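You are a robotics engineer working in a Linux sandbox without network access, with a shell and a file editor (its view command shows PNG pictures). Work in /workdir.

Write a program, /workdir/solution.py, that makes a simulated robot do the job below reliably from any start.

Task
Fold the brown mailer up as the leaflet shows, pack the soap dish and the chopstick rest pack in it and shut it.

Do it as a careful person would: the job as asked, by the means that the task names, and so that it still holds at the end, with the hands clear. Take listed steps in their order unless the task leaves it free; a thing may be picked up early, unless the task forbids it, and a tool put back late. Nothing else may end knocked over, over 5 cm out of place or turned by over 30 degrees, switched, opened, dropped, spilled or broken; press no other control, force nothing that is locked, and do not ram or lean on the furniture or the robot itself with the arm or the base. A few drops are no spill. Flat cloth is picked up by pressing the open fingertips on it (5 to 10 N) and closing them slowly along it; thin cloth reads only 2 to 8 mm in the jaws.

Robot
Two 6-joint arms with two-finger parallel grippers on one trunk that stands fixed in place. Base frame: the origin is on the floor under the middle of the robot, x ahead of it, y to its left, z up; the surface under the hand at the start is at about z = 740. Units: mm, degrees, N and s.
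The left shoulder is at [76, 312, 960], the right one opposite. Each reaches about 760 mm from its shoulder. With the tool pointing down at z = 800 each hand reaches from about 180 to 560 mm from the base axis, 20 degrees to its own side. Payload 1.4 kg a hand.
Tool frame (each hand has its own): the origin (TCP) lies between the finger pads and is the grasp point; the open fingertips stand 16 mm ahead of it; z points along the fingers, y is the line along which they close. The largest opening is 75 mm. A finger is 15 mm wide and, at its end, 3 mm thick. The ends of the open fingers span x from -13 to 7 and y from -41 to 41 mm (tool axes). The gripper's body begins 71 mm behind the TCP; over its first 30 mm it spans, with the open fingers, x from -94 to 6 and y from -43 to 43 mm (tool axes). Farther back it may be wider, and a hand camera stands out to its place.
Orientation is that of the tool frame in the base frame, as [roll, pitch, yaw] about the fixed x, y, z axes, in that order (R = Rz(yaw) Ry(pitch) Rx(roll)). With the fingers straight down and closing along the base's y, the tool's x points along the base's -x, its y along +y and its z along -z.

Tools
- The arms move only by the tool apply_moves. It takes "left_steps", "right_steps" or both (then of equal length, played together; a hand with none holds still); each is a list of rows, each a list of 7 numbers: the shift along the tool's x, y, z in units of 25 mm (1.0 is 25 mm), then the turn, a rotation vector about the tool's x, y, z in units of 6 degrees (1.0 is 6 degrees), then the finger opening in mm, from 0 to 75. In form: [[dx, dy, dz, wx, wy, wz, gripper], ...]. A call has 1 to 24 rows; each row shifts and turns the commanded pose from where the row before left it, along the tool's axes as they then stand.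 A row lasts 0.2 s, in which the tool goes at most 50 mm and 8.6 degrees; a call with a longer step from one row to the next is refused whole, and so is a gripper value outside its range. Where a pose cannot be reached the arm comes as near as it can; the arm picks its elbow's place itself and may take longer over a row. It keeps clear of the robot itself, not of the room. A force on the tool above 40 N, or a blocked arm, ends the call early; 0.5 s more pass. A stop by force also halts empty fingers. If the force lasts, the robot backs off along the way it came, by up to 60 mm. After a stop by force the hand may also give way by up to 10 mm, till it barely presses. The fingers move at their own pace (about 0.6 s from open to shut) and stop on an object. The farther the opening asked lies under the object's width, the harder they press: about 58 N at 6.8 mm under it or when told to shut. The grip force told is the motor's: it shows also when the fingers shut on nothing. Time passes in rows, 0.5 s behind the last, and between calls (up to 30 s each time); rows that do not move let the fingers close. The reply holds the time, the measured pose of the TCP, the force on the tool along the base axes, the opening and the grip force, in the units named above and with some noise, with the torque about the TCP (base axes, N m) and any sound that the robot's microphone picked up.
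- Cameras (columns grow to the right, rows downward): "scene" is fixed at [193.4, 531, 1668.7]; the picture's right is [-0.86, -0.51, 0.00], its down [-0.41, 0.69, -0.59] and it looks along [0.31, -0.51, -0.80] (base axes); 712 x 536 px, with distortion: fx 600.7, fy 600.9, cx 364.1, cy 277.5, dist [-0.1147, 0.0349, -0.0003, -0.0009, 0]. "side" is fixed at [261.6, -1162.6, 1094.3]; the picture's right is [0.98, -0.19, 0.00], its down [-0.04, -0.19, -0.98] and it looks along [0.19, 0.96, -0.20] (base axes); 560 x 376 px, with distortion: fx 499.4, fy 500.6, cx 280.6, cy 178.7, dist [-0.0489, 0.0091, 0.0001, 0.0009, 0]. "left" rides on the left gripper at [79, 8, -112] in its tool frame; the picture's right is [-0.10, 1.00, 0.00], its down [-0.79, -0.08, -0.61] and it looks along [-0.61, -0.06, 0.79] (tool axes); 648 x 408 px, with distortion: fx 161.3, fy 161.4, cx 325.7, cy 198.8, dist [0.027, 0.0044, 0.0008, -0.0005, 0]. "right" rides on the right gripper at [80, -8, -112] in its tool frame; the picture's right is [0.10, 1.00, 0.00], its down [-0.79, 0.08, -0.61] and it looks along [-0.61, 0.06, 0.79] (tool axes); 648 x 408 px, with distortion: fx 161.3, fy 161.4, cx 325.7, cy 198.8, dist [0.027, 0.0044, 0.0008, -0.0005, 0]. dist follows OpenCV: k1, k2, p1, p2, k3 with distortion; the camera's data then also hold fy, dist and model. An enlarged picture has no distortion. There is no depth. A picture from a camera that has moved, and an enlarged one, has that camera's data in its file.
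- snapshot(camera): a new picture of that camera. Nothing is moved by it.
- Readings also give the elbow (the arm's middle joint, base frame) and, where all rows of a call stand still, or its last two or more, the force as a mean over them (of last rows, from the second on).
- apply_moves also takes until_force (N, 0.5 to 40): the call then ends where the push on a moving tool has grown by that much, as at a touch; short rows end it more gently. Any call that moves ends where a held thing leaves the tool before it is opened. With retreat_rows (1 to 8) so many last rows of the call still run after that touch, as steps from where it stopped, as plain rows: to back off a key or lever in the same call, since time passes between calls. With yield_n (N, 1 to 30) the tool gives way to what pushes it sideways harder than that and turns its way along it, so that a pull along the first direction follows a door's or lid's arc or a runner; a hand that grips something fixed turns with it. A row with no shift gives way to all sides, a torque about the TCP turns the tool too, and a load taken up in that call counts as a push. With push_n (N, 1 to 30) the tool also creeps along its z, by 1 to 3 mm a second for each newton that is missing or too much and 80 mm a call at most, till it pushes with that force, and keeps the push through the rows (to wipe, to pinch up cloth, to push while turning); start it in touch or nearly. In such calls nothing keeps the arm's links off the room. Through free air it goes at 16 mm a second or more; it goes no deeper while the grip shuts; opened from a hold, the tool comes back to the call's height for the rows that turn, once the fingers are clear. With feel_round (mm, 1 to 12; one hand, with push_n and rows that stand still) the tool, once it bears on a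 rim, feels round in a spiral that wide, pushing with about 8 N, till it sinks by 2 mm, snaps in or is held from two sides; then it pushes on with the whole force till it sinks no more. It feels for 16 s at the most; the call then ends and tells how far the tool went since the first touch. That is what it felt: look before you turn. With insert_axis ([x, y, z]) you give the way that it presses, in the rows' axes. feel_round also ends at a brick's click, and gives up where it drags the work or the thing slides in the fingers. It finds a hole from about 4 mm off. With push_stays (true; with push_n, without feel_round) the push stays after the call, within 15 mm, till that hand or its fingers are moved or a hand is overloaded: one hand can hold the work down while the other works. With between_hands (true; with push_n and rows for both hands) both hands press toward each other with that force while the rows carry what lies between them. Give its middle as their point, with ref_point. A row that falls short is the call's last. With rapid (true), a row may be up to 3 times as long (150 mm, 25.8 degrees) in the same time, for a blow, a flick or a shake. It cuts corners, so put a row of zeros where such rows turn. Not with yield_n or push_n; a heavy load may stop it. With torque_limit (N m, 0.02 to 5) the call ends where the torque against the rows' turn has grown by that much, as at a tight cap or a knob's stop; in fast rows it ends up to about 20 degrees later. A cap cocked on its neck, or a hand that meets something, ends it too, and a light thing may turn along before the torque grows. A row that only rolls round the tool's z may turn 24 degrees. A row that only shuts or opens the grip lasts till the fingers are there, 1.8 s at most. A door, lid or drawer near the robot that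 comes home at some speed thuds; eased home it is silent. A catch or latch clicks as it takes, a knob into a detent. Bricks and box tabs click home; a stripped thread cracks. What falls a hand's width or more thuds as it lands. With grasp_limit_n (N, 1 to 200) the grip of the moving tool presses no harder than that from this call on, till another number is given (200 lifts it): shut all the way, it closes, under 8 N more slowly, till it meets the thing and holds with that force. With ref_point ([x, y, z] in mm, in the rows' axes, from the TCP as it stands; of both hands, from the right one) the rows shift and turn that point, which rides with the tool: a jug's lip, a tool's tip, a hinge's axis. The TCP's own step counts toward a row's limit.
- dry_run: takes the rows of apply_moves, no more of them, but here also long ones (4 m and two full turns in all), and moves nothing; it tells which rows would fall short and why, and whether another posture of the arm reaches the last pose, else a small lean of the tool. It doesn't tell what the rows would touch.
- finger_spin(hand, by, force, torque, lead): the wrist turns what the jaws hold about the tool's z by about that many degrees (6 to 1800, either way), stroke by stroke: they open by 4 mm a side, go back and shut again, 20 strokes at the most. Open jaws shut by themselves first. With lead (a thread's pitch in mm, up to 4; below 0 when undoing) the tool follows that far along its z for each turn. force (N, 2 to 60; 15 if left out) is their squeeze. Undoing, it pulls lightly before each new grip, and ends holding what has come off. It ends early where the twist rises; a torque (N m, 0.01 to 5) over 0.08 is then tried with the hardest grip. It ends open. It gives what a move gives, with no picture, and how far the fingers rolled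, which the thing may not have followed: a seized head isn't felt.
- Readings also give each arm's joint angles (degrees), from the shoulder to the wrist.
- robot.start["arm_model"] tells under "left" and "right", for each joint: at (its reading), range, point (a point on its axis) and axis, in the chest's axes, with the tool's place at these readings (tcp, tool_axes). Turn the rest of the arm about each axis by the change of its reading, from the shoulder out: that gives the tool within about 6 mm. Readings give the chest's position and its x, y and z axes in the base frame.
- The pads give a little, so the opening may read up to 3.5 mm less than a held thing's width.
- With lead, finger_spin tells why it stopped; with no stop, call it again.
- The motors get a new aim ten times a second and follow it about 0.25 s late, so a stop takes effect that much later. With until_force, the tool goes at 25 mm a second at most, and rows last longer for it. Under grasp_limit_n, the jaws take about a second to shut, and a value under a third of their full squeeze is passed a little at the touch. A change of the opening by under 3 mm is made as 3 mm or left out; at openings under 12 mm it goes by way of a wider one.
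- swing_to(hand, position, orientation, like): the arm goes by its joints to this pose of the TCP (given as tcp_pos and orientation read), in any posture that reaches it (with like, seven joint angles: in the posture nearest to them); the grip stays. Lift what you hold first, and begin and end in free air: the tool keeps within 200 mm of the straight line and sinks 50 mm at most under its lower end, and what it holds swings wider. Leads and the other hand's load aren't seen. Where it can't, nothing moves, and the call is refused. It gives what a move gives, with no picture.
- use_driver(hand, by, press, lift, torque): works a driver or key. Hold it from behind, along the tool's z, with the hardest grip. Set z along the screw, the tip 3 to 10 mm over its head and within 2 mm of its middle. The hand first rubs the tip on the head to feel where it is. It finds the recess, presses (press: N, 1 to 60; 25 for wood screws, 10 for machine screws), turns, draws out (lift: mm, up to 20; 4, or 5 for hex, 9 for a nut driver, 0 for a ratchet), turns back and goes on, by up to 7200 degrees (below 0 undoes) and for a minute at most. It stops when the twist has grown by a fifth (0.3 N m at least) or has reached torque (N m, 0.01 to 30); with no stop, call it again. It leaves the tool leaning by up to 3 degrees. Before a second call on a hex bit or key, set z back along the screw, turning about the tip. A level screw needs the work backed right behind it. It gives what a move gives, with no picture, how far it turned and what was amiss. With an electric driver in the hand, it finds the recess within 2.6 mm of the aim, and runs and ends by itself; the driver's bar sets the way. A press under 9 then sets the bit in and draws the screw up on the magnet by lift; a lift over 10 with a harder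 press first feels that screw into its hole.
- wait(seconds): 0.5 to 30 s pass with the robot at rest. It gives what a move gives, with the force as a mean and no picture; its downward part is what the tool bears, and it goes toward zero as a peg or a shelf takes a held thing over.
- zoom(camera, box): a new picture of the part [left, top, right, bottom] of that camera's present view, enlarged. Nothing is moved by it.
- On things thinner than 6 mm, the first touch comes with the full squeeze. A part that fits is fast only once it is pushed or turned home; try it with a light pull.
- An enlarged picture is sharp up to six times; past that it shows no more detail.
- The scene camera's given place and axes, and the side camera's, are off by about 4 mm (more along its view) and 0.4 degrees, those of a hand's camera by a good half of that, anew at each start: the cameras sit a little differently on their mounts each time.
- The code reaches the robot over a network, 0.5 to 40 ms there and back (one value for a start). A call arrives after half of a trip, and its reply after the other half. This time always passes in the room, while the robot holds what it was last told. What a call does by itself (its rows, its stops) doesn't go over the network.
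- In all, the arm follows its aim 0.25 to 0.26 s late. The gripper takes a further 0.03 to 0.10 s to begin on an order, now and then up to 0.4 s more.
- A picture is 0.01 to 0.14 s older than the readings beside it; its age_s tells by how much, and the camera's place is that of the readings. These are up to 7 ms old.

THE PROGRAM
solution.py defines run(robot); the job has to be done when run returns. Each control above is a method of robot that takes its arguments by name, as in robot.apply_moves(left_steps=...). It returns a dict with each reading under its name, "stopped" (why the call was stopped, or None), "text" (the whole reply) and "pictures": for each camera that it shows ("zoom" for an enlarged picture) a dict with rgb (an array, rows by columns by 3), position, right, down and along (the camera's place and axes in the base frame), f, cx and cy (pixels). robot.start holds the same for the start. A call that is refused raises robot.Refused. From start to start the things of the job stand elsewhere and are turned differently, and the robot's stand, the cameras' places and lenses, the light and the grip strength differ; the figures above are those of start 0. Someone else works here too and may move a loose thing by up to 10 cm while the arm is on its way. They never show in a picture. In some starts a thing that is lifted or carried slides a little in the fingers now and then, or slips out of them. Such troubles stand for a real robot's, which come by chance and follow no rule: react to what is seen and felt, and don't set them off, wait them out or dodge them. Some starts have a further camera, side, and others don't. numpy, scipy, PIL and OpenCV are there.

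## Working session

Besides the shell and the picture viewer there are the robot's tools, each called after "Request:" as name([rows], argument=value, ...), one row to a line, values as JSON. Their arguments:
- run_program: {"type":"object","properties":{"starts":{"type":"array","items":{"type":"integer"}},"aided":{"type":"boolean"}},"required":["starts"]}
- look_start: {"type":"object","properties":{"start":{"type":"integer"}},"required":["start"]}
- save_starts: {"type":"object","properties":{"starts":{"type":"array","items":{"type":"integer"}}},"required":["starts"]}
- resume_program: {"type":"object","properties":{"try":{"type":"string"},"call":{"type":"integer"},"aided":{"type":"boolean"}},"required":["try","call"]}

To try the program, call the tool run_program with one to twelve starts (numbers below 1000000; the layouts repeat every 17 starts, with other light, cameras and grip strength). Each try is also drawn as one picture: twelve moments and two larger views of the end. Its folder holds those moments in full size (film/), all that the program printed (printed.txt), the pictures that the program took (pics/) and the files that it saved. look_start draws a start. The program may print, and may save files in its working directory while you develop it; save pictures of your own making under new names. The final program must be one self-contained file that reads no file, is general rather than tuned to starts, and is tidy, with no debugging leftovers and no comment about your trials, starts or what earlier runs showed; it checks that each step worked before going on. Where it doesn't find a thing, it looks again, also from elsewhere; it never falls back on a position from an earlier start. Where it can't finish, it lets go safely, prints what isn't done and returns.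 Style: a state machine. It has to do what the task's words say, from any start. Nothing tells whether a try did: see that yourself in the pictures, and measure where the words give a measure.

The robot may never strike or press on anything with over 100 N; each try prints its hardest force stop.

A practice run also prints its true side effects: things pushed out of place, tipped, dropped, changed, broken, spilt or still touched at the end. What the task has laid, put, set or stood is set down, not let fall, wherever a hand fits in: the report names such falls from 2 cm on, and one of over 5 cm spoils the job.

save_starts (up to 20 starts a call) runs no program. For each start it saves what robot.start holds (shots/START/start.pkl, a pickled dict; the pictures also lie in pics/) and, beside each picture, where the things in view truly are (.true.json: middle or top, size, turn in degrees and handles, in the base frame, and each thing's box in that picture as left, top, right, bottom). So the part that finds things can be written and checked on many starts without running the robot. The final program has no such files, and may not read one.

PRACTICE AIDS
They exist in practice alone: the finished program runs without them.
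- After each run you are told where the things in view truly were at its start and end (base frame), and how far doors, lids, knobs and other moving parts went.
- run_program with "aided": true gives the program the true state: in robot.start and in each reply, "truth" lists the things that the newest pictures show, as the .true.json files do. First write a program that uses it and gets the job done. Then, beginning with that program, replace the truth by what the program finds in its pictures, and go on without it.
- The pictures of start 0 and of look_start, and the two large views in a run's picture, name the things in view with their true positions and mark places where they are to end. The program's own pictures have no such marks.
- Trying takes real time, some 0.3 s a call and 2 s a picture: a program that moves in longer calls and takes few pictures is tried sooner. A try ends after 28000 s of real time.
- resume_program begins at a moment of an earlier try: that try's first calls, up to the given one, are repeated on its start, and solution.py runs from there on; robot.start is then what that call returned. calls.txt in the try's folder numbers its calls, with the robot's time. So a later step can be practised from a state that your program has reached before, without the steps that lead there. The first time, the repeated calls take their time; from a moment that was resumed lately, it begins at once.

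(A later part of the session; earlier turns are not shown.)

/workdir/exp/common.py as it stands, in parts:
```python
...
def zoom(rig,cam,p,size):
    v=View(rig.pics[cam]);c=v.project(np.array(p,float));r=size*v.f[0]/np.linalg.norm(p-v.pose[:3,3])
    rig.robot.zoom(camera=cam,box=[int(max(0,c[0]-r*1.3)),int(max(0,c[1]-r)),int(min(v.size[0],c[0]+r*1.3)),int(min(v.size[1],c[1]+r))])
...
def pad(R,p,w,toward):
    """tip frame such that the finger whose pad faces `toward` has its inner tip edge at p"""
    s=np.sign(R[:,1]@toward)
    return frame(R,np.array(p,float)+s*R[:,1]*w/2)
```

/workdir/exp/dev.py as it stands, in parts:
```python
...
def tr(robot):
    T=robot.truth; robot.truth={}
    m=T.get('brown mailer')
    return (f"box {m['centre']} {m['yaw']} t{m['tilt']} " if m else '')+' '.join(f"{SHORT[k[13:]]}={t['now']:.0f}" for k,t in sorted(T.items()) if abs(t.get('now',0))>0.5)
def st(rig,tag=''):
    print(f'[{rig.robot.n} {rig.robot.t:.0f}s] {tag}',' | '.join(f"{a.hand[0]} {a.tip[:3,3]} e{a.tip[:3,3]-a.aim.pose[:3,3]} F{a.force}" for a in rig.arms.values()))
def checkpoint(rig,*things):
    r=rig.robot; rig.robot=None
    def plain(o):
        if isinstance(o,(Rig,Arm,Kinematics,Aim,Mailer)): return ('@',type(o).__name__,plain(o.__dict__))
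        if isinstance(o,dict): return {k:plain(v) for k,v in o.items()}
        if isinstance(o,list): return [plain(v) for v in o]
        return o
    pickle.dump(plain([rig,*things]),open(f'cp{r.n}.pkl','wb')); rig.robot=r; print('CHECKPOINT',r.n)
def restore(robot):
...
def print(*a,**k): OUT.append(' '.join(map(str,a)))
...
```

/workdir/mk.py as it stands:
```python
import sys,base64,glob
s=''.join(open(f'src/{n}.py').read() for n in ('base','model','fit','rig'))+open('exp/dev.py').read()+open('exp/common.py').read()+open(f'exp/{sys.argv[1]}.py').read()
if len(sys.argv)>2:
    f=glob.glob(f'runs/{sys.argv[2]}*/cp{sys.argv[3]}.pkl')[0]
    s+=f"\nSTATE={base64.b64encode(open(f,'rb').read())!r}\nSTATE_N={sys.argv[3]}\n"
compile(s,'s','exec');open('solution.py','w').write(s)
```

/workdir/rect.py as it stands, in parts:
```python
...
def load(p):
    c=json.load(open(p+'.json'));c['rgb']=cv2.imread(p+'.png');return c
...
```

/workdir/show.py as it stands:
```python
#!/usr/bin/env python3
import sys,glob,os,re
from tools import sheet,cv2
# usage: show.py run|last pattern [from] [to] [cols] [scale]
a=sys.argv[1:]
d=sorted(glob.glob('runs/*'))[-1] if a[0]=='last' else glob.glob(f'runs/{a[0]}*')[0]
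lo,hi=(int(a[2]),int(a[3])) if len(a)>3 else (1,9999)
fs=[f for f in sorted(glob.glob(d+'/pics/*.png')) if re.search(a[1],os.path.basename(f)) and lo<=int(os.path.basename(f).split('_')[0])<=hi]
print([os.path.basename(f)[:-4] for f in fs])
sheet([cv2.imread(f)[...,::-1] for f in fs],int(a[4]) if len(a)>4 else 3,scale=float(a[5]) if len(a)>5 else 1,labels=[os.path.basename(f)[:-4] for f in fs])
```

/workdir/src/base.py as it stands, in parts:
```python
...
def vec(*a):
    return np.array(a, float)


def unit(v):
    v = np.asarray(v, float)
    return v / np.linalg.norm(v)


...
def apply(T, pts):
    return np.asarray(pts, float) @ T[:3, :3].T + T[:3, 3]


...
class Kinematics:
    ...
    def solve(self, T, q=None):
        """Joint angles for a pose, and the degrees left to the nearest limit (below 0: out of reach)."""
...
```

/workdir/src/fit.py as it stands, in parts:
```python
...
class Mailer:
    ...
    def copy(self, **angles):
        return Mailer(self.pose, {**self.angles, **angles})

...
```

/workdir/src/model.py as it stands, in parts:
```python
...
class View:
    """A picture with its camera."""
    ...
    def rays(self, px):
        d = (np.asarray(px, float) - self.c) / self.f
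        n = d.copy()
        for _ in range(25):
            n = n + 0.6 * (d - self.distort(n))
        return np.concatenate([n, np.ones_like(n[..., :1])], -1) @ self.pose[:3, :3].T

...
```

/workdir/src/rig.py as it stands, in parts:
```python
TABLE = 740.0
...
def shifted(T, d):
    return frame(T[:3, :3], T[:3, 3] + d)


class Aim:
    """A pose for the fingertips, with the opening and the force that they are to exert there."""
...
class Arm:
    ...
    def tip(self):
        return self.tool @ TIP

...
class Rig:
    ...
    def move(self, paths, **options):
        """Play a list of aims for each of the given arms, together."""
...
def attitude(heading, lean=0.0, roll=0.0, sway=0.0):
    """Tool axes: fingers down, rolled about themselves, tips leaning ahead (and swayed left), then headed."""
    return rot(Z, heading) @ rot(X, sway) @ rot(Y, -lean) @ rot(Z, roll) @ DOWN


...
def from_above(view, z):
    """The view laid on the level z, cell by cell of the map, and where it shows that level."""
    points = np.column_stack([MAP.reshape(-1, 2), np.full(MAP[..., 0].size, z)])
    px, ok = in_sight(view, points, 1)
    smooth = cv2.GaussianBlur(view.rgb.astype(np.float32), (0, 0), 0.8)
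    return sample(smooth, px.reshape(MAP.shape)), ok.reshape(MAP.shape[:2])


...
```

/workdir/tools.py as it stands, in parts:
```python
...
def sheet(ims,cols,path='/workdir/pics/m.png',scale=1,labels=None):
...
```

View /workdir/pics/m.png

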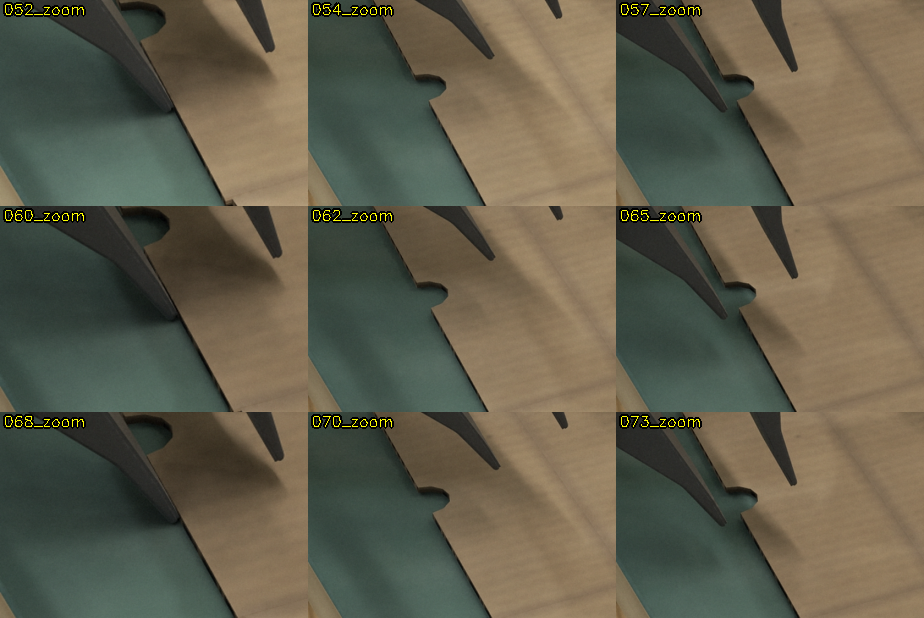

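```bash
cd /workdir && cat tools.py; cat > t3.py <<'E'
from tools import *
import pickle
ims=[]
for n in range(17):
    s=pickle.load(open(f'shots/{n}/start.pkl','rb'))
    v=View(s['pictures']['scene'])
    rgb,seen=from_above(v,TABLE)
    im=(rgb*seen[...,None]).astype(np.uint8)[::-1,::-1].copy()
    for x in (200,400,600): cv2.line(im,(0,int((1000-x)/4)),(10,int((1000-x)/4)),(255,0,0),1)
    ims.append(im[20:245])
sheet(ims,5,labels=[str(i) for i in range(17)])
E
python3 t3.py
```

```text
import sys,pickle,json,glob
exec(open('/workdir/src/base.py').read()); exec(open('/workdir/src/model.py').read())
exec(open('/workdir/src/fit.py').read())
exec(open('/workdir/src/rig.py').read())
np.set_printoptions(suppress=True,precision=1,linewidth=200)
def draw(view,B,angles,s=1,col=(255,0,255)):
    im=cv2.resize(view.rgb,None,fx=s,fy=s,interpolation=cv2.INTER_CUBIC)
    F=panel_frames(angles)
    for n,(par,pt,ax,ol) in PANELS.items():
      for o in [ol]+(SLOTS if n=='floor' else []):
        o=np.array([(u,v,CARD) for u,v in o]);o=np.vstack([np.linspace(a,b,12) for a,b in zip(o,np.roll(o,-1,0))])
        L=apply(inv(view.pose)@B@F[n],o);px=(view.pixels(L)+.5)*s-.5
        for a,b,za,zb in zip(px[:-1],px[1:],L[:-1,2],L[1:,2]):
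            if min(za,zb)>5 and np.abs([a,b]).max()<4000: cv2.line(im,tuple((a*16).astype(int)),tuple((b*16).astype(int)),col,1,cv2.LINE_AA,4)
    return im
def sheet(ims,cols,path='/workdir/pics/m.png',scale=1,labels=None):
    ims=[cv2.resize(i,None,fx=scale,fy=scale,interpolation=cv2.INTER_AREA) if scale!=1 else i.copy() for i in ims]
    h=max(i.shape[0] for i in ims);w=max(i.shape[1] for i in ims);rows=-(-len(ims)//cols)
    W=np.zeros((h*rows,w*cols,3),np.uint8)
    for k,i in enumerate(ims):
        if labels:
            cv2.putText(i,str(labels[k]),(3,14),0,.5,(0,0,0),3);cv2.putText(i,str(labels[k]),(3,14),0,.5,(255,255,0),1)
        W[k//cols*h:k//cols*h+i.shape[0],k%cols*w:k%cols*w+i.shape[1]]=i
    cv2.imwrite(path,W[...,::-1])
def read_pose(r,h):
    return frame(Rotation.from_euler('xyz',r[h+'_orientation'],degrees=True).as_matrix(),r[h+'_tcp_pos'])
class FakeRobot:
    def __init__(s,n): s.start=pickle.load(open(f'/workdir/shots/{n}/start.pkl','rb'))
def truth(n):
    T={}
    for f in glob.glob(f'/workdir/shots/{n}/pics/*.true.json'):
        for t in json.load(open(f))['things']: T[t['name']]=t
    return T
```

View /workdir/pics/m.png

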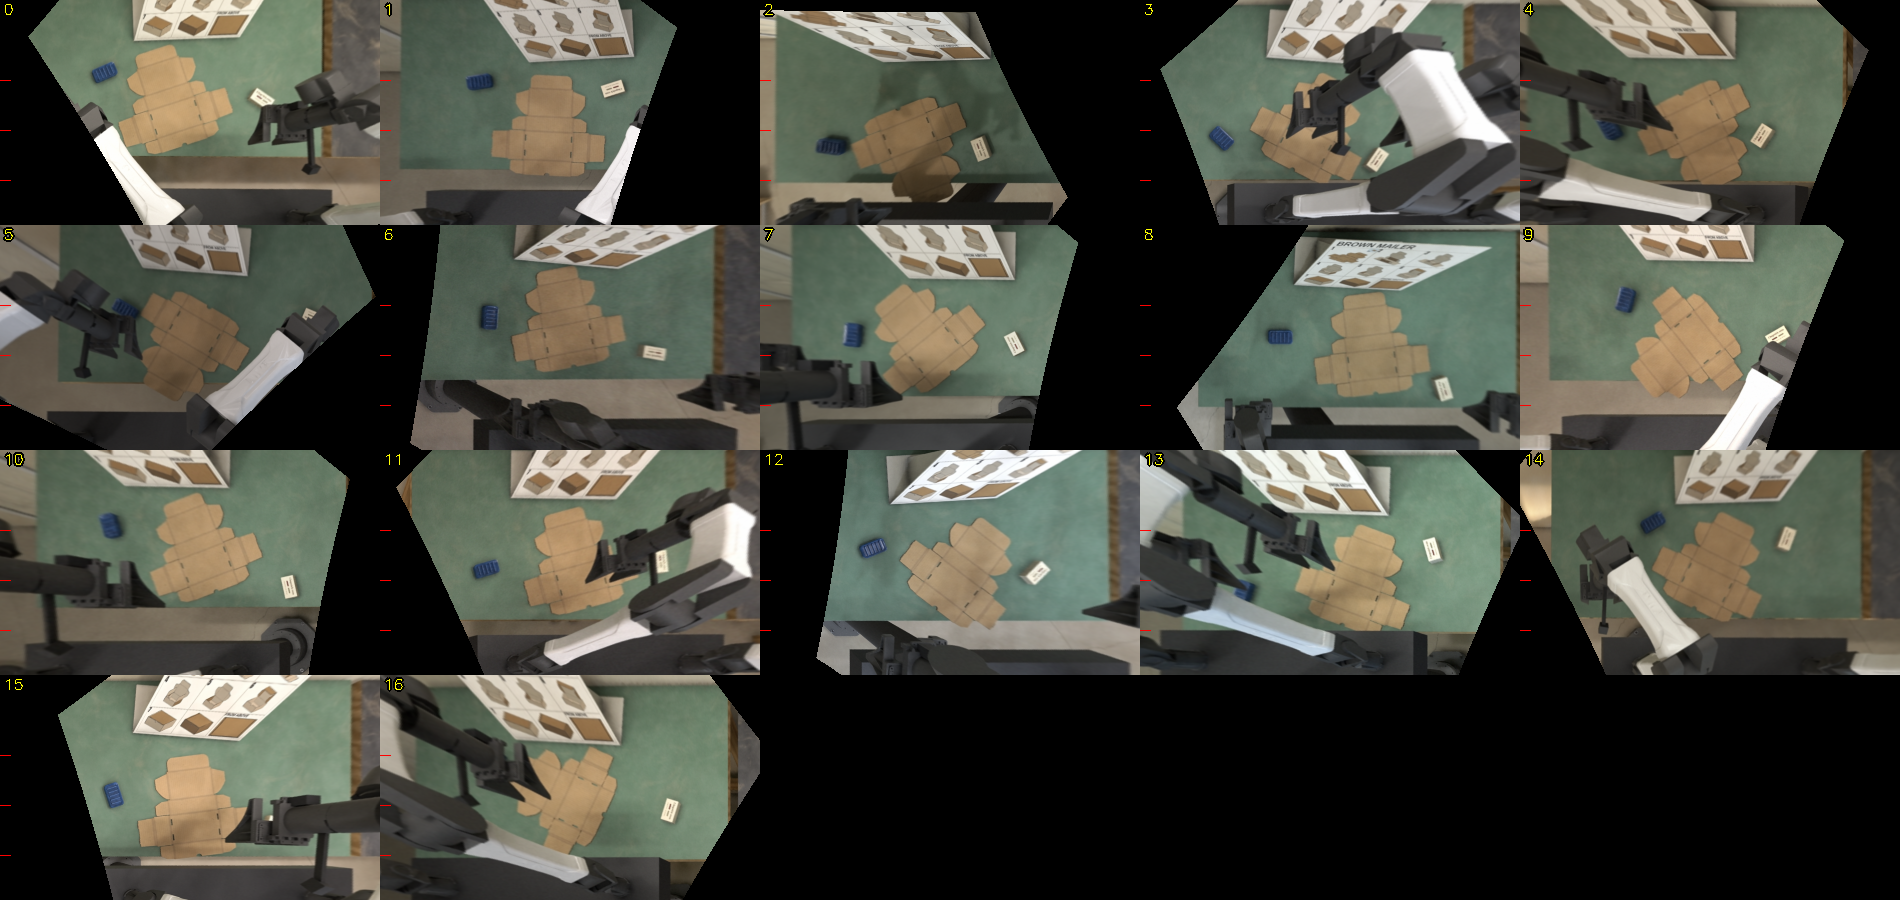

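```bash
cd /workdir && cat > exp/e7.py <<'E'
def main(robot):
    rig,m=restore(robot);L,R=rig.arms['left'],rig.arms['right']
    B=m.pose;W=30;F=6
    A=attitude(m.yaw+90,0,0,25)
    def arc(a,r): return apply(B,(98.3+r*math.cos(math.radians(a)),0,z0+r*math.sin(math.radians(a))))
    def rad(a): return B[:3,:3]@vec(-math.cos(math.radians(a)),0,-math.sin(math.radians(a)))
    def P(a,r): return pad(attitude(m.yaw+90,0,0,20+min(a,40)*.7),arc(a,r),W,rad(0))
    z0=2
    T=P(0,129)
    rig.move({R:[Aim(shifted(R.aim.pose,Z*20),W),Aim(shifted(T,Z*20),W),Aim(shifted(T,6*Z),pace=10),Aim(T,pace=3),Aim(T,force=-1.5*Z)]});st(rig,'down')
    z0+=R.tip[2,3]-T[2,3]
    rig.move({R:[Aim(P(0,125),force=-1.5*Z+2*rad(0),pace=2),Aim(P(0,123),force=-1.5*Z+F*rad(0))]});st(rig,'in')
    rig.move({R:[Aim(P(a,123-a*a/200),force=F*rad(a)) for a in (7,15,23,31)]});st(rig,f'arc')
    zoom(rig,'side',arc(20,80),70);print(tr(robot))
    rig.move({R:[Aim(P(30,125)),Aim(P(20,145))]})
    zoom(rig,'side',arc(20,80),70);print(tr(robot))
    checkpoint(rig,m)
E
python3 mk.py e7 010 37
```

```text
(no output)
```

Request:
resume_program(try="010_start12", call=37, aided=true)

```text
start 12: the program ran to its end; ended at 54 s after 6 calls; force stops 0; side effects: post box is still touched; picture: runs/015_start12/film.png
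truly, at the start (base frame, mm): brown mailer middle [384.0, -7.0, 741.0], turned -128.0 degrees; soap dish middle [530.0, 313.0, 749.0], turned 112.0 degrees; brown mailer inside top [387.0, -9.0, 743.0], turned -128.0 degrees; chopstick rest pack middle [433.0, -319.0, 748.0], turned 134.0 degrees; brown mailer right back ear middle [379.0, -155.0, 741.0], turned to 0.0 degrees (shut 90.0, open 0.0); brown mailer right outer wall middle [306.0, -109.0, 741.0], turned to -0.0 degrees (shut 90.0, open 0.0); brown mailer right wall top middle [285.0, -135.0, 741.0], turned to 0.0 degrees (shut 90.0, open 0.0); brown mailer right inner wall middle [265.0, -161.0, 741.0], turned to 0.0 degrees (shut 90.0, open 0.0); brown mailer right lid wing middle [456.0, -200.0, 741.0], turned to 0.0 degrees (shut 90.0, open 0.0); brown mailer back wall middle [453.0, -60.0, 741.0], turned to -0.0 degrees (shut 90.0, open 0.0); brown mailer right front ear middle [242.0, -50.0, 741.0], turned to -0.0 degrees (shut 90.0, open 0.0); brown mailer lid middle [521.0, -113.0, 741.0], turned to -0.0 degrees (shut 90.0, open 0.0); brown mailer front wall middle [315.0, 46.0, 741.0], turned to 0.0 degrees (shut 90.0, open 0.0); brown mailer tuck flap middle [587.0, -163.0, 741.0], turned to -0.0 degrees (shut 90.0, open 0.0); brown mailer left back ear middle [526.0, 36.0, 741.0], turned to 0.0 degrees (shut 90.0, open 0.0); brown mailer left lid wing middle [589.0, -27.0, 741.0], turned to 0.0 degrees (shut 90.0, open 0.0)
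truly, at the end (base frame, mm): brown mailer middle [412.0, 2.0, 741.0], turned -95.0 degrees; soap dish middle [530.0, 313.0, 749.0], turned 112.0 degrees; brown mailer inside top [416.0, 1.0, 743.0], turned -95.0 degrees; chopstick rest pack middle [433.0, -319.0, 748.0], turned 134.0 degrees; brown mailer right inner wall middle [395.0, -192.0, 742.0], turned to 0.4 degrees (shut 90.0, open 0.0); brown mailer left outer wall middle [423.0, 130.0, 742.0], turned to 0.0 degrees (shut 90.0, open 0.0); brown mailer front wall middle [325.0, 9.0, 742.0], turned to 0.0 degrees (shut 90.0, open 0.0); brown mailer right wall top middle [398.0, -160.0, 742.0], turned to 0.2 degrees (shut 90.0, open 0.0); brown mailer back wall middle [499.0, -6.0, 741.0], turned to -0.0 degrees (shut 90.0, open 0.0); brown mailer left front ear middle [337.0, 129.0, 742.0], turned to 0.0 degrees (shut 90.0, open 0.0); brown mailer left back ear middle [508.0, 114.0, 742.0], turned to 0.0 degrees (shut 90.0, open 0.0); brown mailer right outer wall middle [401.0, -126.0, 742.0], turned to 0.0 degrees (shut 90.0, open 0.0); brown mailer left wall top middle [426.0, 163.0, 742.0], turned to 0.1 degrees (shut 90.0, open 0.0); brown mailer right back ear middle [488.0, -126.0, 742.0], turned to 0.0 degrees (shut 90.0, open 0.0); brown mailer left inner wall middle [429.0, 196.0, 742.0], turned to -0.0 degrees (shut 90.0, open 0.0); brown mailer right front ear middle [316.0, -111.0, 742.0], turned to 0.0 degrees (shut 90.0, open 0.0)
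truly, parts that move: brown mailer right back ear turns from 90 (shut) to 0 (open) degrees: 0 at the start, 0 to 0 on the way, 0 at the end; brown mailer right outer wall turns from 90 (shut) to 0 (open) degrees: -0 at the start, -0 to -0 on the way, 0 at the end; brown mailer right wall top turns from 90 (shut) to 0 (open) degrees: 0 at the start, 0 to 0.2 on the way, 0.2 at the end; brown mailer right inner wall turns from 90 (shut) to 0 (open) degrees: 0 at the start, 0 to 0.4 on the way, 0.4 at the end; brown mailer right lid wing turns from 90 (shut) to 0 (open) degrees: 0 at the start, 0 to 0 on the way, 0 at the end; brown mailer back wall turns from 90 (shut) to 0 (open) degrees: -0 at the start, -0 to -0 on the way, -0 at the end; brown mailer right front ear turns from 90 (shut) to 0 (open) degrees: -0 at the start, -0 to -0 on the way, 0 at the end; brown mailer lid turns from 90 (shut) to 0 (open) degrees: -0 at the start, -0 to -0 on the way, -0 at the end
real 11 CHECKPOINT 43
```

```bash
cd /workdir && ./p; ./show.py last zoom 1 999 3 0.7
```

```text
runs/015_start12
[38 49s] down l [409.5 36.1 741.9] e[-3.1 1.5 -0.9] F[-0.6 2.4 16. ] | r [389.1 -208.4 746.2] e[-2.1 -0.8 -0.9] F[-1.6 0. 1.7]
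[39 51s] in l [409.5 36.1 741.8] e[-3.1 1.5 -1. ] F[0.3 2. 16.9] | r [390.7 -201.3 746.6] e[-1. 0.3 0.4] F[-0.5 -4.4 3.8]
[40 53s] arc l [409.5 36. 741.8] e[-3.1 1.4 -1. ] F[0.3 2.8 17.2] | r [388.7 -174.3 809.3] e[-4.6 8.6 -2.6] F[-2.1 0.7 0.4]
box [412.0, 2.0, 741.0] -95.0 t0
box [412.0, 2.0, 741.0] -95.0 t0
CHECKPOINT 43
['054_zoom', '056_zoom']
```

View /workdir/pics/m.png

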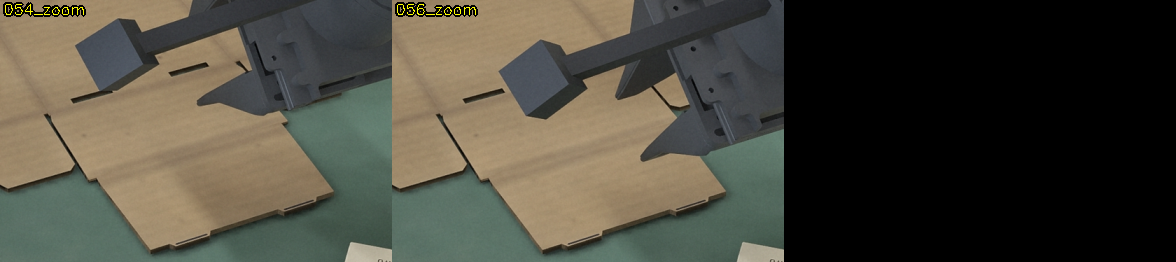

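```bash
cd /workdir && cat > exp/e7.py <<'E'
def main(robot):
    rig,m=restore(robot);L,R=rig.arms['left'],rig.arms['right']
    B=m.pose;W=30;F=6
    def arc(a,r): return apply(B,(98.3+r*math.cos(math.radians(a)),0,z0+r*math.sin(math.radians(a))))
    def rad(a): return B[:3,:3]@vec(-math.cos(math.radians(a)),0,-math.sin(math.radians(a)))
    def P(a,r): return pad(attitude(m.yaw+90,0,0,25),arc(a,r),W,rad(0))
    z0=2
    T=P(0,129)
    rig.move({R:[Aim(shifted(R.aim.pose,Z*20),W),Aim(shifted(T,Z*20),W),Aim(shifted(T,6*Z),pace=10),Aim(T,pace=3),Aim(T,force=-1.5*Z)]});st(rig,'down')
    z0+=R.tip[2,3]-T[2,3]
    rig.move({R:[Aim(P(0,125),force=-1.5*Z+2*rad(0),pace=2),Aim(P(0,123),force=-1.5*Z+F*rad(0))]});st(rig,'in')
    rig.move({R:[Aim(P(0,123),force=F*rad(0)-s*Z) for s in (1,.5,0)]+[Aim(P(4.5,123),force=F*rad(0),pace=.7),Aim(P(0,123),force=F*rad(0)-1*Z)]});st(rig,f'duck')
    zoom(rig,'side',arc(0,120),40);print(tr(robot))
    checkpoint(rig,m)
    rig.move({R:[Aim(P(0.5,110),75),Aim(P(10,100),pace=8),Aim(P(35,80),pace=8)]});st(rig,f'lift')
    zoom(rig,'side',arc(30,80),70);print(tr(robot))
    rig.move({R:[Aim(P(60,70),pace=8)]});st(rig,f'lift')
    zoom(rig,'side',arc(30,80),70);print(tr(robot))
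    rig.move({R:[Aim(P(45,170),pace=45)]})
    for k in range(4):
        zoom(rig,'side',arc(30,80),70);print(robot.t,tr(robot));robot.wait(seconds=.5*2**k)
    checkpoint(rig,m)
E
python3 mk.py e7 010 37
```

```text
(no output)
```

Request:
resume_program(try="010_start12", call=37, aided=true)

```text
start 12: the program ran to its end; ended at 71 s after 17 calls; force stops 0; side effects: post box is still touched; picture: runs/016_start12/film.png
truly, at the start (base frame, mm): brown mailer middle [384.0, -7.0, 741.0], turned -128.0 degrees; soap dish middle [530.0, 313.0, 749.0], turned 112.0 degrees; brown mailer inside top [387.0, -9.0, 743.0], turned -128.0 degrees; chopstick rest pack middle [433.0, -319.0, 748.0], turned 134.0 degrees; brown mailer right back ear middle [379.0, -155.0, 741.0], turned to 0.0 degrees (shut 90.0, open 0.0); brown mailer right outer wall middle [306.0, -109.0, 741.0], turned to -0.0 degrees (shut 90.0, open 0.0); brown mailer right wall top middle [285.0, -135.0, 741.0], turned to 0.0 degrees (shut 90.0, open 0.0); brown mailer right inner wall middle [265.0, -161.0, 741.0], turned to 0.0 degrees (shut 90.0, open 0.0); brown mailer right lid wing middle [456.0, -200.0, 741.0], turned to 0.0 degrees (shut 90.0, open 0.0); brown mailer back wall middle [453.0, -60.0, 741.0], turned to -0.0 degrees (shut 90.0, open 0.0); brown mailer right front ear middle [242.0, -50.0, 741.0], turned to -0.0 degrees (shut 90.0, open 0.0); brown mailer lid middle [521.0, -113.0, 741.0], turned to -0.0 degrees (shut 90.0, open 0.0); brown mailer front wall middle [315.0, 46.0, 741.0], turned to 0.0 degrees (shut 90.0, open 0.0); brown mailer tuck flap middle [587.0, -163.0, 741.0], turned to -0.0 degrees (shut 90.0, open 0.0); brown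 mailer left back ear middle [526.0, 36.0, 741.0], turned to 0.0 degrees (shut 90.0, open 0.0); brown mailer left lid wing middle [589.0, -27.0, 741.0], turned to 0.0 degrees (shut 90.0, open 0.0)
truly, at the end (base frame, mm): brown mailer middle [412.0, 2.0, 741.0], turned -95.0 degrees; soap dish middle [530.0, 313.0, 749.0], turned 112.0 degrees; brown mailer inside top [416.0, 1.0, 743.0], turned -95.0 degrees; chopstick rest pack middle [433.0, -319.0, 748.0], turned 134.0 degrees; brown mailer left outer wall middle [423.0, 130.0, 742.0], turned to 0.0 degrees (shut 90.0, open 0.0); brown mailer front wall middle [325.0, 9.0, 742.0], turned to 0.0 degrees (shut 90.0, open 0.0); brown mailer back wall middle [499.0, -6.0, 741.0], turned to 0.0 degrees (shut 90.0, open 0.0); brown mailer left front ear middle [337.0, 129.0, 742.0], turned to 0.0 degrees (shut 90.0, open 0.0); brown mailer left back ear middle [508.0, 114.0, 742.0], turned to 0.0 degrees (shut 90.0, open 0.0); brown mailer left wall top middle [426.0, 163.0, 742.0], turned to 0.1 degrees (shut 90.0, open 0.0); brown mailer right inner wall middle [395.0, -192.0, 742.0], turned to -0.0 degrees (shut 90.0, open 0.0); brown mailer right wall top middle [398.0, -160.0, 742.0], turned to -0.1 degrees (shut 90.0, open 0.0); brown mailer left inner wall middle [429.0, 196.0, 742.0], turned to -0.0 degrees (shut 90.0, open 0.0); brown mailer right outer wall middle [401.0, -126.0, 742.0], turned to 0.3 degrees (shut 90.0, open 0.0); brown mailer right front ear middle [316.0, -111.0, 742.0], turned to 0.0 degrees (shut 90.0, open 0.0); brown mailer lid middle [585.0, -13.0, 741.0], turned to -0.0 degrees (shut 90.0, open 0.0)
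truly, parts that move: brown mailer right back ear turns from 90 (shut) to 0 (open) degrees: 0 at the start, 0 to 0 on the way, 0 at the end; brown mailer right outer wall turns from 90 (shut) to 0 (open) degrees: -0 at the start, -0 to 0.3 on the way, 0.3 at the end; brown mailer right wall top turns from 90 (shut) to 0 (open) degrees: 0 at the start, -0.1 to 0 on the way, -0.1 at the end; brown mailer right inner wall turns from 90 (shut) to 0 (open) degrees: 0 at the start, 0 to 0 on the way, -0 at the end; brown mailer right lid wing turns from 90 (shut) to 0 (open) degrees: 0 at the start, 0 to 0 on the way, 0 at the end; brown mailer back wall turns from 90 (shut) to 0 (open) degrees: -0 at the start, -0 to -0 on the way, 0 at the end; brown mailer right front ear turns from 90 (shut) to 0 (open) degrees: -0 at the start, -0 to -0 on the way, 0 at the end; brown mailer lid turns from 90 (shut) to 0 (open) degrees: -0 at the start, -0 to -0 on the way, -0 at the end
real 30 CHECKPOINT 54
```

```bash
cd /workdir && ./p; ./show.py last zoom 1 999 4 0.7
```

```text
runs/016_start12
[38 49s] down l [409.5 36.1 741.9] e[-3.1 1.5 -0.9] F[-0.8 2.9 16. ] | r [389.4 -207.3 747.7] e[-1.8 0.8 -0.7] F[0.5 -0.9 1.5]
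[39 51s] in l [409.5 36.2 741.8] e[-3.1 1.6 -1. ] F[0.4 2.2 17.2] | r [389.7 -201.9 748. ] e[-2. 0.2 0.3] F[-3.1 -3.5 3.8]
[40 55s] duck l [409.5 36. 741.8] e[-3.1 1.4 -1. ] F[0.9 2.4 16.4] | r [389.6 -202. 747.6] e[-2. 0.1 -0.1] F[-0.1 -6.3 7.6]
box [412.0, 2.0, 741.0] -95.0 t0
CHECKPOINT 41
[42 58s] lift l [409.5 36. 741.9] e[-3.1 1.4 -0.9] F[-0.4 2.6 17.3] | r [394.3 -147.7 791.7] e[-2.3 -2.8 -1.9] F[-0.3 -0.7 -1. ]
box [412.0, 2.0, 741.0] -95.0 t0
[44 60s] lift l [409.5 36. 741.9] e[-3.1 1.4 -0.9] F[-0.1 2.7 16.1] | r [400.1 -115.4 808.2] e[0.9 -1. -0.1] F[-3.4 -1.4 -0.6]
box [412.0, 2.0, 741.0] -95.0 t0
61.1 box [412.0, 2.0, 741.0] -95.0 t0
62.1 box [412.0, 2.0, 741.0] -95.0 t0
63.7 box [412.0, 2.0, 741.0] -95.0 t0
66.2 box [412.0, 2.0, 741.0] -95.0 t0
CHECKPOINT 54
['055_zoom', '057_zoom', '059_zoom', '062_zoom', '064_zoom', '066_zoom', '069_zoom']
```

View /workdir/pics/m.png

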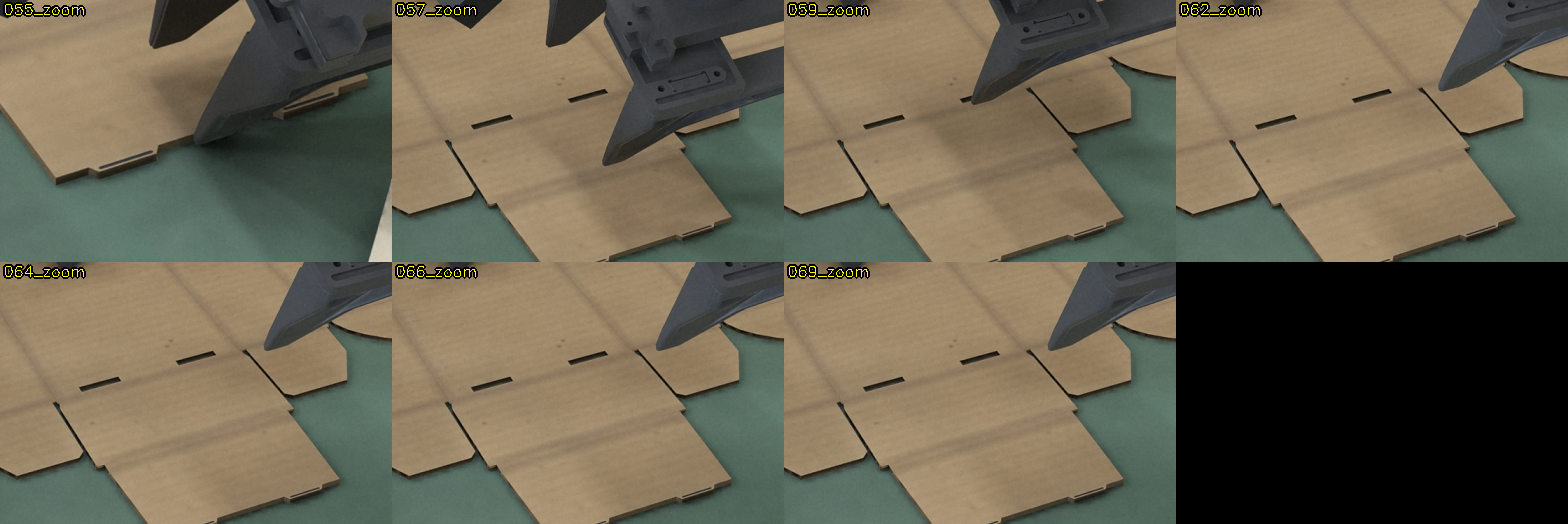

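```bash
cd /workdir && cat > t3.py <<'E'
from tools import *
ims=[];L=[]
for n in range(17):
    s=pickle.load(open(f'shots/{n}/start.pkl','rb'))
    if 'side' in s['pictures']:
        v=View(s['pictures']['side']);ims.append(v.rgb);L.append(f'{n} {v.pose[:3,3].round()}')
print(len(ims))
sheet(ims[:9],3,labels=L)
m=s['arm_model']['right']
for k in m: print(k,np.array(m[k]).tolist())
E
python3 t3.py
```

```text
17
at [25.4, 6.33, 0.0, 91.43, 82.15, 89.64, 25.41]
range [[-148.0, 173.0], [-88.0, 118.0], [0.0, 0.0], [2.0, 175.0], [-88.0, 88.0], [2.0, 178.0], [-118.0, 118.0]]
point [[60.0, -300.0, -40.9], [78.1, -291.4, 0.0], [78.1, -291.4, 0.0], [104.4, -278.9, 262.4], [331.0, -171.3, 288.8], [366.8, -154.3, 214.8], [331.0, -171.1, 179.5]]
axis [[0.0, 0.0, 1.0], [-0.4289, 0.9033, 0.0], [0.0, 0.0, 0.0], [-0.4289, 0.9033, 0.0], [-0.4289, 0.9033, 0.0], [-0.9033, -0.4289, -0.0017], [-0.0012, 0.0064, -1.0]]
slides [False, False, False, False, False, False, False]
tcp [286.9, -170.2, 48.5]
tool_axes [[-1.0, 0.0002, 0.0012], [0.0002, 1.0, 0.0064], [-0.0012, 0.0064, -1.0]]
```

View /workdir/pics/m.png

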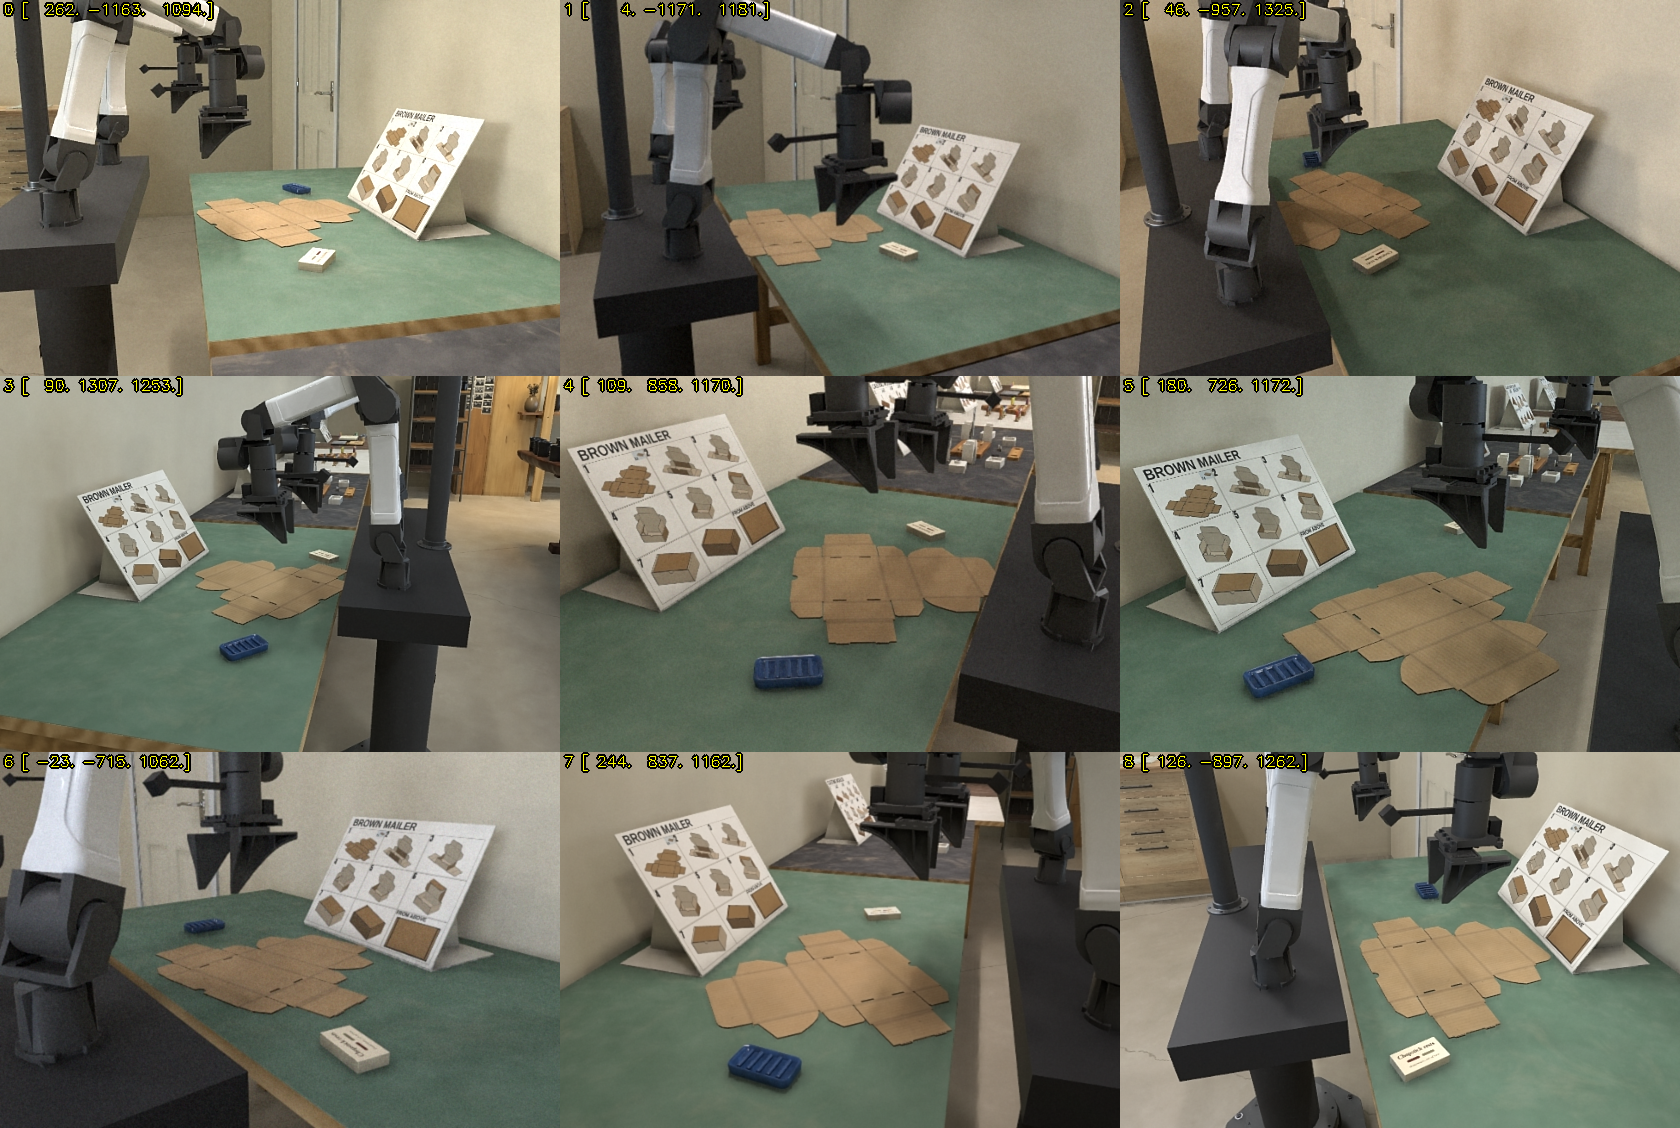

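```bash
cd /workdir && cat > t3.py <<'E'
from tools import *
V={}
for n in range(17):
    s=pickle.load(open(f'shots/{n}/start.pkl','rb'));V[n]=View(s['pictures']['side']);print(s['chest position'],end=' ')
def tri(obs):
    A=0;b=0
    for n,px in obs:
        d=unit(V[n].rays(vec(*px)));P=np.eye(3)-np.outer(d,d);A=A+P;b=b+P@V[n].pose[:3,3]
    return np.linalg.solve(A,b)
print(tri([(3,(338,235)),(4,(396,303))]),tri([(3,(338,262)),(4,(394,347))]))
print(tri([(1,(196,285)),(8,(229,282)),(0,(120,247))]),tri([(1,(196,317)),(8,(229,312)),(0,(123,287))]))
E
python3 t3.py
```

```text
[0.0, -0.1, 959.9] [0.1, 0.0, 960.0] [0.0, 0.2, 960.1] [0.0, -0.0, 960.1] [0.0, 0.2, 960.1] [0.0, -0.1, 960.0] [0.0, -0.0, 960.1] [-0.1, 0.0, 960.1] [0.1, 0.1, 959.8] [-0.1, 0.1, 960.0] [0.0, 0.0, 960.0] [0.0, -0.1, 959.8] [-0.0, -0.0, 960.1] [-0.0, 0.2, 960.1] [0.0, 0.1, 959.9] [0.1, 0.0, 960.0] [-0.0, -0.1, 960.1] [167.4 427.9 843.5] [164.7 426.4 784.6]
[ 160.2 -444.6  847.7] [ 158.6 -439.5  786. ]
```

```bash
cd /workdir && sed -i "s/{t\['now'\]:.0f}/{t['now']:.1f}/; s/abs(t.get('now',0))>0.5/abs(t.get('now',0))>0.15/" exp/dev.py && cat >> exp/dev.py <<'E'
def s1(rig,a,tag=''):
    print(f'[{rig.robot.n}] {tag}',f"{a.hand[0]} {a.tip[:3,3]} e{a.tip[:3,3]-a.aim.pose[:3,3]} F{a.force}",tr(rig.robot))
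E
cat > exp/e7.py <<'E'
def main(robot):
    rig,m=restore(robot);L,R=rig.arms['left'],rig.arms['right']
    B=m.pose;W=30
    for hinge,out,Lv,F,A,steps in (((98.3,0,0),X,125,6,attitude(m.yaw+90,0,0,25),(2,6,8,9,10,11,12,13,14,16,18)),((25,-57.5,0),-Y,60,9,attitude(m.yaw+90,15,90,0),(.5,1,2,3,4,5,6,7,8,10,12))):
        o=B[:3,:3]@out
        def rad(a): return -(o*math.cos(math.radians(a))+Z*math.sin(math.radians(a)))
        def arc(a,r): return apply(B,hinge)+z0*Z-r*rad(a)
        def P(a,r): return pad(A,arc(a,r),W,rad(0))
        z0=2
        T=P(0,Lv+4)
        rig.move({R:[Aim(shifted(R.aim.pose,Z*20),W),Aim(shifted(T,Z*20),W),Aim(shifted(T,6*Z),pace=10),Aim(T,pace=3),Aim(T,force=-1.5*Z)]});s1(rig,R,'down')
        z0+=R.tip[2,3]-T[2,3]
        rig.move({R:[Aim(P(0,Lv),force=-1.5*Z+2*rad(0),pace=2),Aim(P(0,Lv-2),force=-3*Z+F*rad(0))]});s1(rig,R,'in')
        a0=0
        for a1 in steps:
            rig.move({R:[Aim(P(a,Lv-2),force=F*rad(a)-1*Z) for a in np.linspace(a0,a1,3)[1:]]});a0=a1
            zoom(rig,'side',arc(a1,Lv-20),45);s1(rig,R,f'a{a1}')
            if (R.tip[:3,3]-R.aim.pose[:3,3])@rad(a1)>8: break
E
python3 mk.py e7 010 37
```

```text
(no output)
```

Request:
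resume_program(try="010_start12", call=37, aided=true)

```text
start 12: the program ran to its end; ended at 64 s after 15 calls; force stops 0; side effects: post box is still touched; post box front is still touched; picture: runs/017_start12/film.png
truly, at the start (base frame, mm): brown mailer middle [384.0, -7.0, 741.0], turned -128.0 degrees; soap dish middle [530.0, 313.0, 749.0], turned 112.0 degrees; brown mailer inside top [387.0, -9.0, 743.0], turned -128.0 degrees; chopstick rest pack middle [433.0, -319.0, 748.0], turned 134.0 degrees; brown mailer right back ear middle [379.0, -155.0, 741.0], turned to 0.0 degrees (shut 90.0, open 0.0); brown mailer right outer wall middle [306.0, -109.0, 741.0], turned to -0.0 degrees (shut 90.0, open 0.0); brown mailer right wall top middle [285.0, -135.0, 741.0], turned to 0.0 degrees (shut 90.0, open 0.0); brown mailer right inner wall middle [265.0, -161.0, 741.0], turned to 0.0 degrees (shut 90.0, open 0.0); brown mailer right lid wing middle [456.0, -200.0, 741.0], turned to 0.0 degrees (shut 90.0, open 0.0); brown mailer back wall middle [453.0, -60.0, 741.0], turned to -0.0 degrees (shut 90.0, open 0.0); brown mailer right front ear middle [242.0, -50.0, 741.0], turned to -0.0 degrees (shut 90.0, open 0.0); brown mailer lid middle [521.0, -113.0, 741.0], turned to -0.0 degrees (shut 90.0, open 0.0); brown mailer front wall middle [315.0, 46.0, 741.0], turned to 0.0 degrees (shut 90.0, open 0.0); brown mailer tuck flap middle [587.0, -163.0, 741.0], turned to -0.0 degrees (shut 90.0, open 0.0); brown mailer left back ear middle [526.0, 36.0, 741.0], turned to 0.0 degrees (shut 90.0, open 0.0); brown mailer left lid wing middle [589.0, -27.0, 741.0], turned to 0.0 degrees (shut 90.0, open 0.0)
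truly, at the end (base frame, mm): brown mailer middle [413.0, 2.0, 741.0], turned -95.0 degrees; soap dish middle [530.0, 313.0, 749.0], turned 112.0 degrees; brown mailer inside top [417.0, 1.0, 743.0], turned -95.0 degrees; chopstick rest pack middle [433.0, -319.0, 748.0], turned 134.0 degrees; brown mailer front wall middle [326.0, 9.0, 741.0], turned to -0.0 degrees (shut 90.0, open 0.0); brown mailer left outer wall middle [423.0, 130.0, 742.0], turned to 0.0 degrees (shut 90.0, open 0.0); brown mailer right front ear middle [318.0, -111.0, 742.0], turned to 0.0 degrees (shut 90.0, open 0.0); brown mailer back wall middle [501.0, -5.0, 742.0], turned to 0.0 degrees (shut 90.0, open 0.0); brown mailer left front ear middle [337.0, 129.0, 742.0], turned to 0.0 degrees (shut 90.0, open 0.0); brown mailer left back ear middle [509.0, 115.0, 742.0], turned to 0.0 degrees (shut 90.0, open 0.0); brown mailer left wall top middle [426.0, 163.0, 742.0], turned to 0.1 degrees (shut 90.0, open 0.0); brown mailer right outer wall middle [403.0, -126.0, 742.0], turned to 0.0 degrees (shut 90.0, open 0.0); brown mailer left inner wall middle [429.0, 196.0, 742.0], turned to -0.0 degrees (shut 90.0, open 0.0); brown mailer right wall top middle [401.0, -160.0, 742.0], turned to 0.9 degrees (shut 90.0, open 0.0); brown mailer lid middle [586.0, -12.0, 742.0], turned to -0.0 degrees (shut 90.0, open 0.0); brown mailer right back ear middle [490.0, -125.0, 742.0], turned to 0.0 degrees (shut 90.0, open 0.0)
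truly, parts that move: brown mailer right back ear turns from 90 (shut) to 0 (open) degrees: 0 at the start, 0 to 0 on the way, 0 at the end; brown mailer right outer wall turns from 90 (shut) to 0 (open) degrees: -0 at the start, -0 to 4.1 on the way, 0 at the end; brown mailer right wall top turns from 90 (shut) to 0 (open) degrees: 0 at the start, 0 to 2.7 on the way, 0.9 at the end; brown mailer right inner wall turns from 90 (shut) to 0 (open) degrees: 0 at the start, 0 to 2.4 on the way, 1 at the end; brown mailer right lid wing turns from 90 (shut) to 0 (open) degrees: 0 at the start, 0 to 0 on the way, 0 at the end; brown mailer back wall turns from 90 (shut) to 0 (open) degrees: -0 at the start, -0 to -0 on the way, 0 at the end; brown mailer right front ear turns from 90 (shut) to 0 (open) degrees: -0 at the start, -0 to -0 on the way, 0 at the end; brown mailer lid turns from 90 (shut) to 0 (open) degrees: -0 at the start, -0 to -0 on the way, -0 at the end
real 22 EXC Trouble('a pose was out of reach') [('run', 774), ('main', 852), ('move', 609), ('send', 599)]
```

```bash
cd /workdir && ./p | sed 's/box .412.0, 2.0, 741.0. -95.0 t0//'
```

```text
runs/017_start12
[38] down r [389.4 -207.3 747.7] e[-1.8 0.8 -0.7] F[0.5 -0.9 1.5] 
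[39] in r [390. -201.9 748. ] e[-1.6 0.3 0.3] F[-0.4 -4.5 4.8] 
[41] a2 r [390.3 -201.9 749.2] e[-1.4 0.2 -2.7] F[0.5 -4.5 -0.5]  outerR=0.3
[43] a6 r [390.2 -201.4 757.9] e[-1.5 0.1 -2.6] F[0.7 -4. -1.3]  innerR=1.4 outerR=2.8 topR=1.7
[45] a8 r [390.4 -200.9 761.4] e[-1.4 -0. -3.4] F[-2.6 -3.1 -0.5]  innerR=2.2 outerR=3.7 topR=2.5
[47] a9 r [390.3 -200.9 762.9] e[-1.5 -0.3 -4. ] F[-1.9 -4.2 -0.6]  innerR=2.4 outerR=4.1 topR=2.7
[49] a10 r [389.6 -190.2 768.3] e[-2.2 10.1 -0.7] F[-0.4 -1.6 -0.1]  innerR=1.0 topR=0.9
[51] down r [300.4 -14. 747.3] e[-0.3 -3.1 1.4] F[-0.1 -0.5 4. ]  topR=0.9
 ! 52 right hand out of reach, approached as far as the arm can: row 6 (row 6: the arm would meet the other arm; short by 3.0 mm and 1.0 degrees)
EXC Trouble('a pose was out of reach') [('run', 774), ('main', 852), ('move', 609), ('send', 599)]
```

```bash
cd /workdir && cat > exp/e7.py <<'E'
def main(robot):
    rig,m=restore(robot);L,R=rig.arms['left'],rig.arms['right']
    B=m.pose;W=30
    for hinge,out,Lv,F,A,steps in (((98.3,0,0),X,125,14,attitude(m.yaw+90,0,0,20),(2,6,9,12,15,18,21,24,27,30,34,38,42)),):
        o=B[:3,:3]@out
        def rad(a): return -(o*math.cos(math.radians(a))+Z*math.sin(math.radians(a)))
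        def arc(a,r): return apply(B,hinge)+z0*Z-r*rad(a)
        def P(a,r): return pad(A,arc(a,r),W,rad(0))
        z0=2
        T=P(0,Lv+4)
        rig.move({L:[Aim(L.aim.pose,force=-24*Z)],R:[Aim(shifted(R.aim.pose,Z*20),W),Aim(shifted(T,Z*20),W),Aim(shifted(T,6*Z),pace=10),Aim(T,pace=3),Aim(T,force=-1.5*Z)]});s1(rig,R,'down')
        z0+=R.tip[2,3]-T[2,3]
        rig.move({L:[Aim(L.aim.pose,force=-24*Z)]*3+[Aim(L.aim.pose,force=-24*Z+5*o)],R:[Aim(P(0,Lv),force=-1.5*Z+2*rad(0),pace=2),Aim(P(0,Lv-2),force=-3*Z+F*rad(0))]});s1(rig,R,'in')
        a0=0
        for a1 in steps:
            rig.move({R:[Aim(P(a,Lv-2),force=F*rad(a)-1*Z) for a in np.linspace(a0,a1,4)[1:]]});a0=a1
            zoom(rig,'side',arc(a1,Lv-10),30);s1(rig,R,f'a{a1}')
            if (R.tip[:3,3]-R.aim.pose[:3,3])@rad(a1)>20: break
E
python3 mk.py e7 010 37
```

```text
(no output)
```

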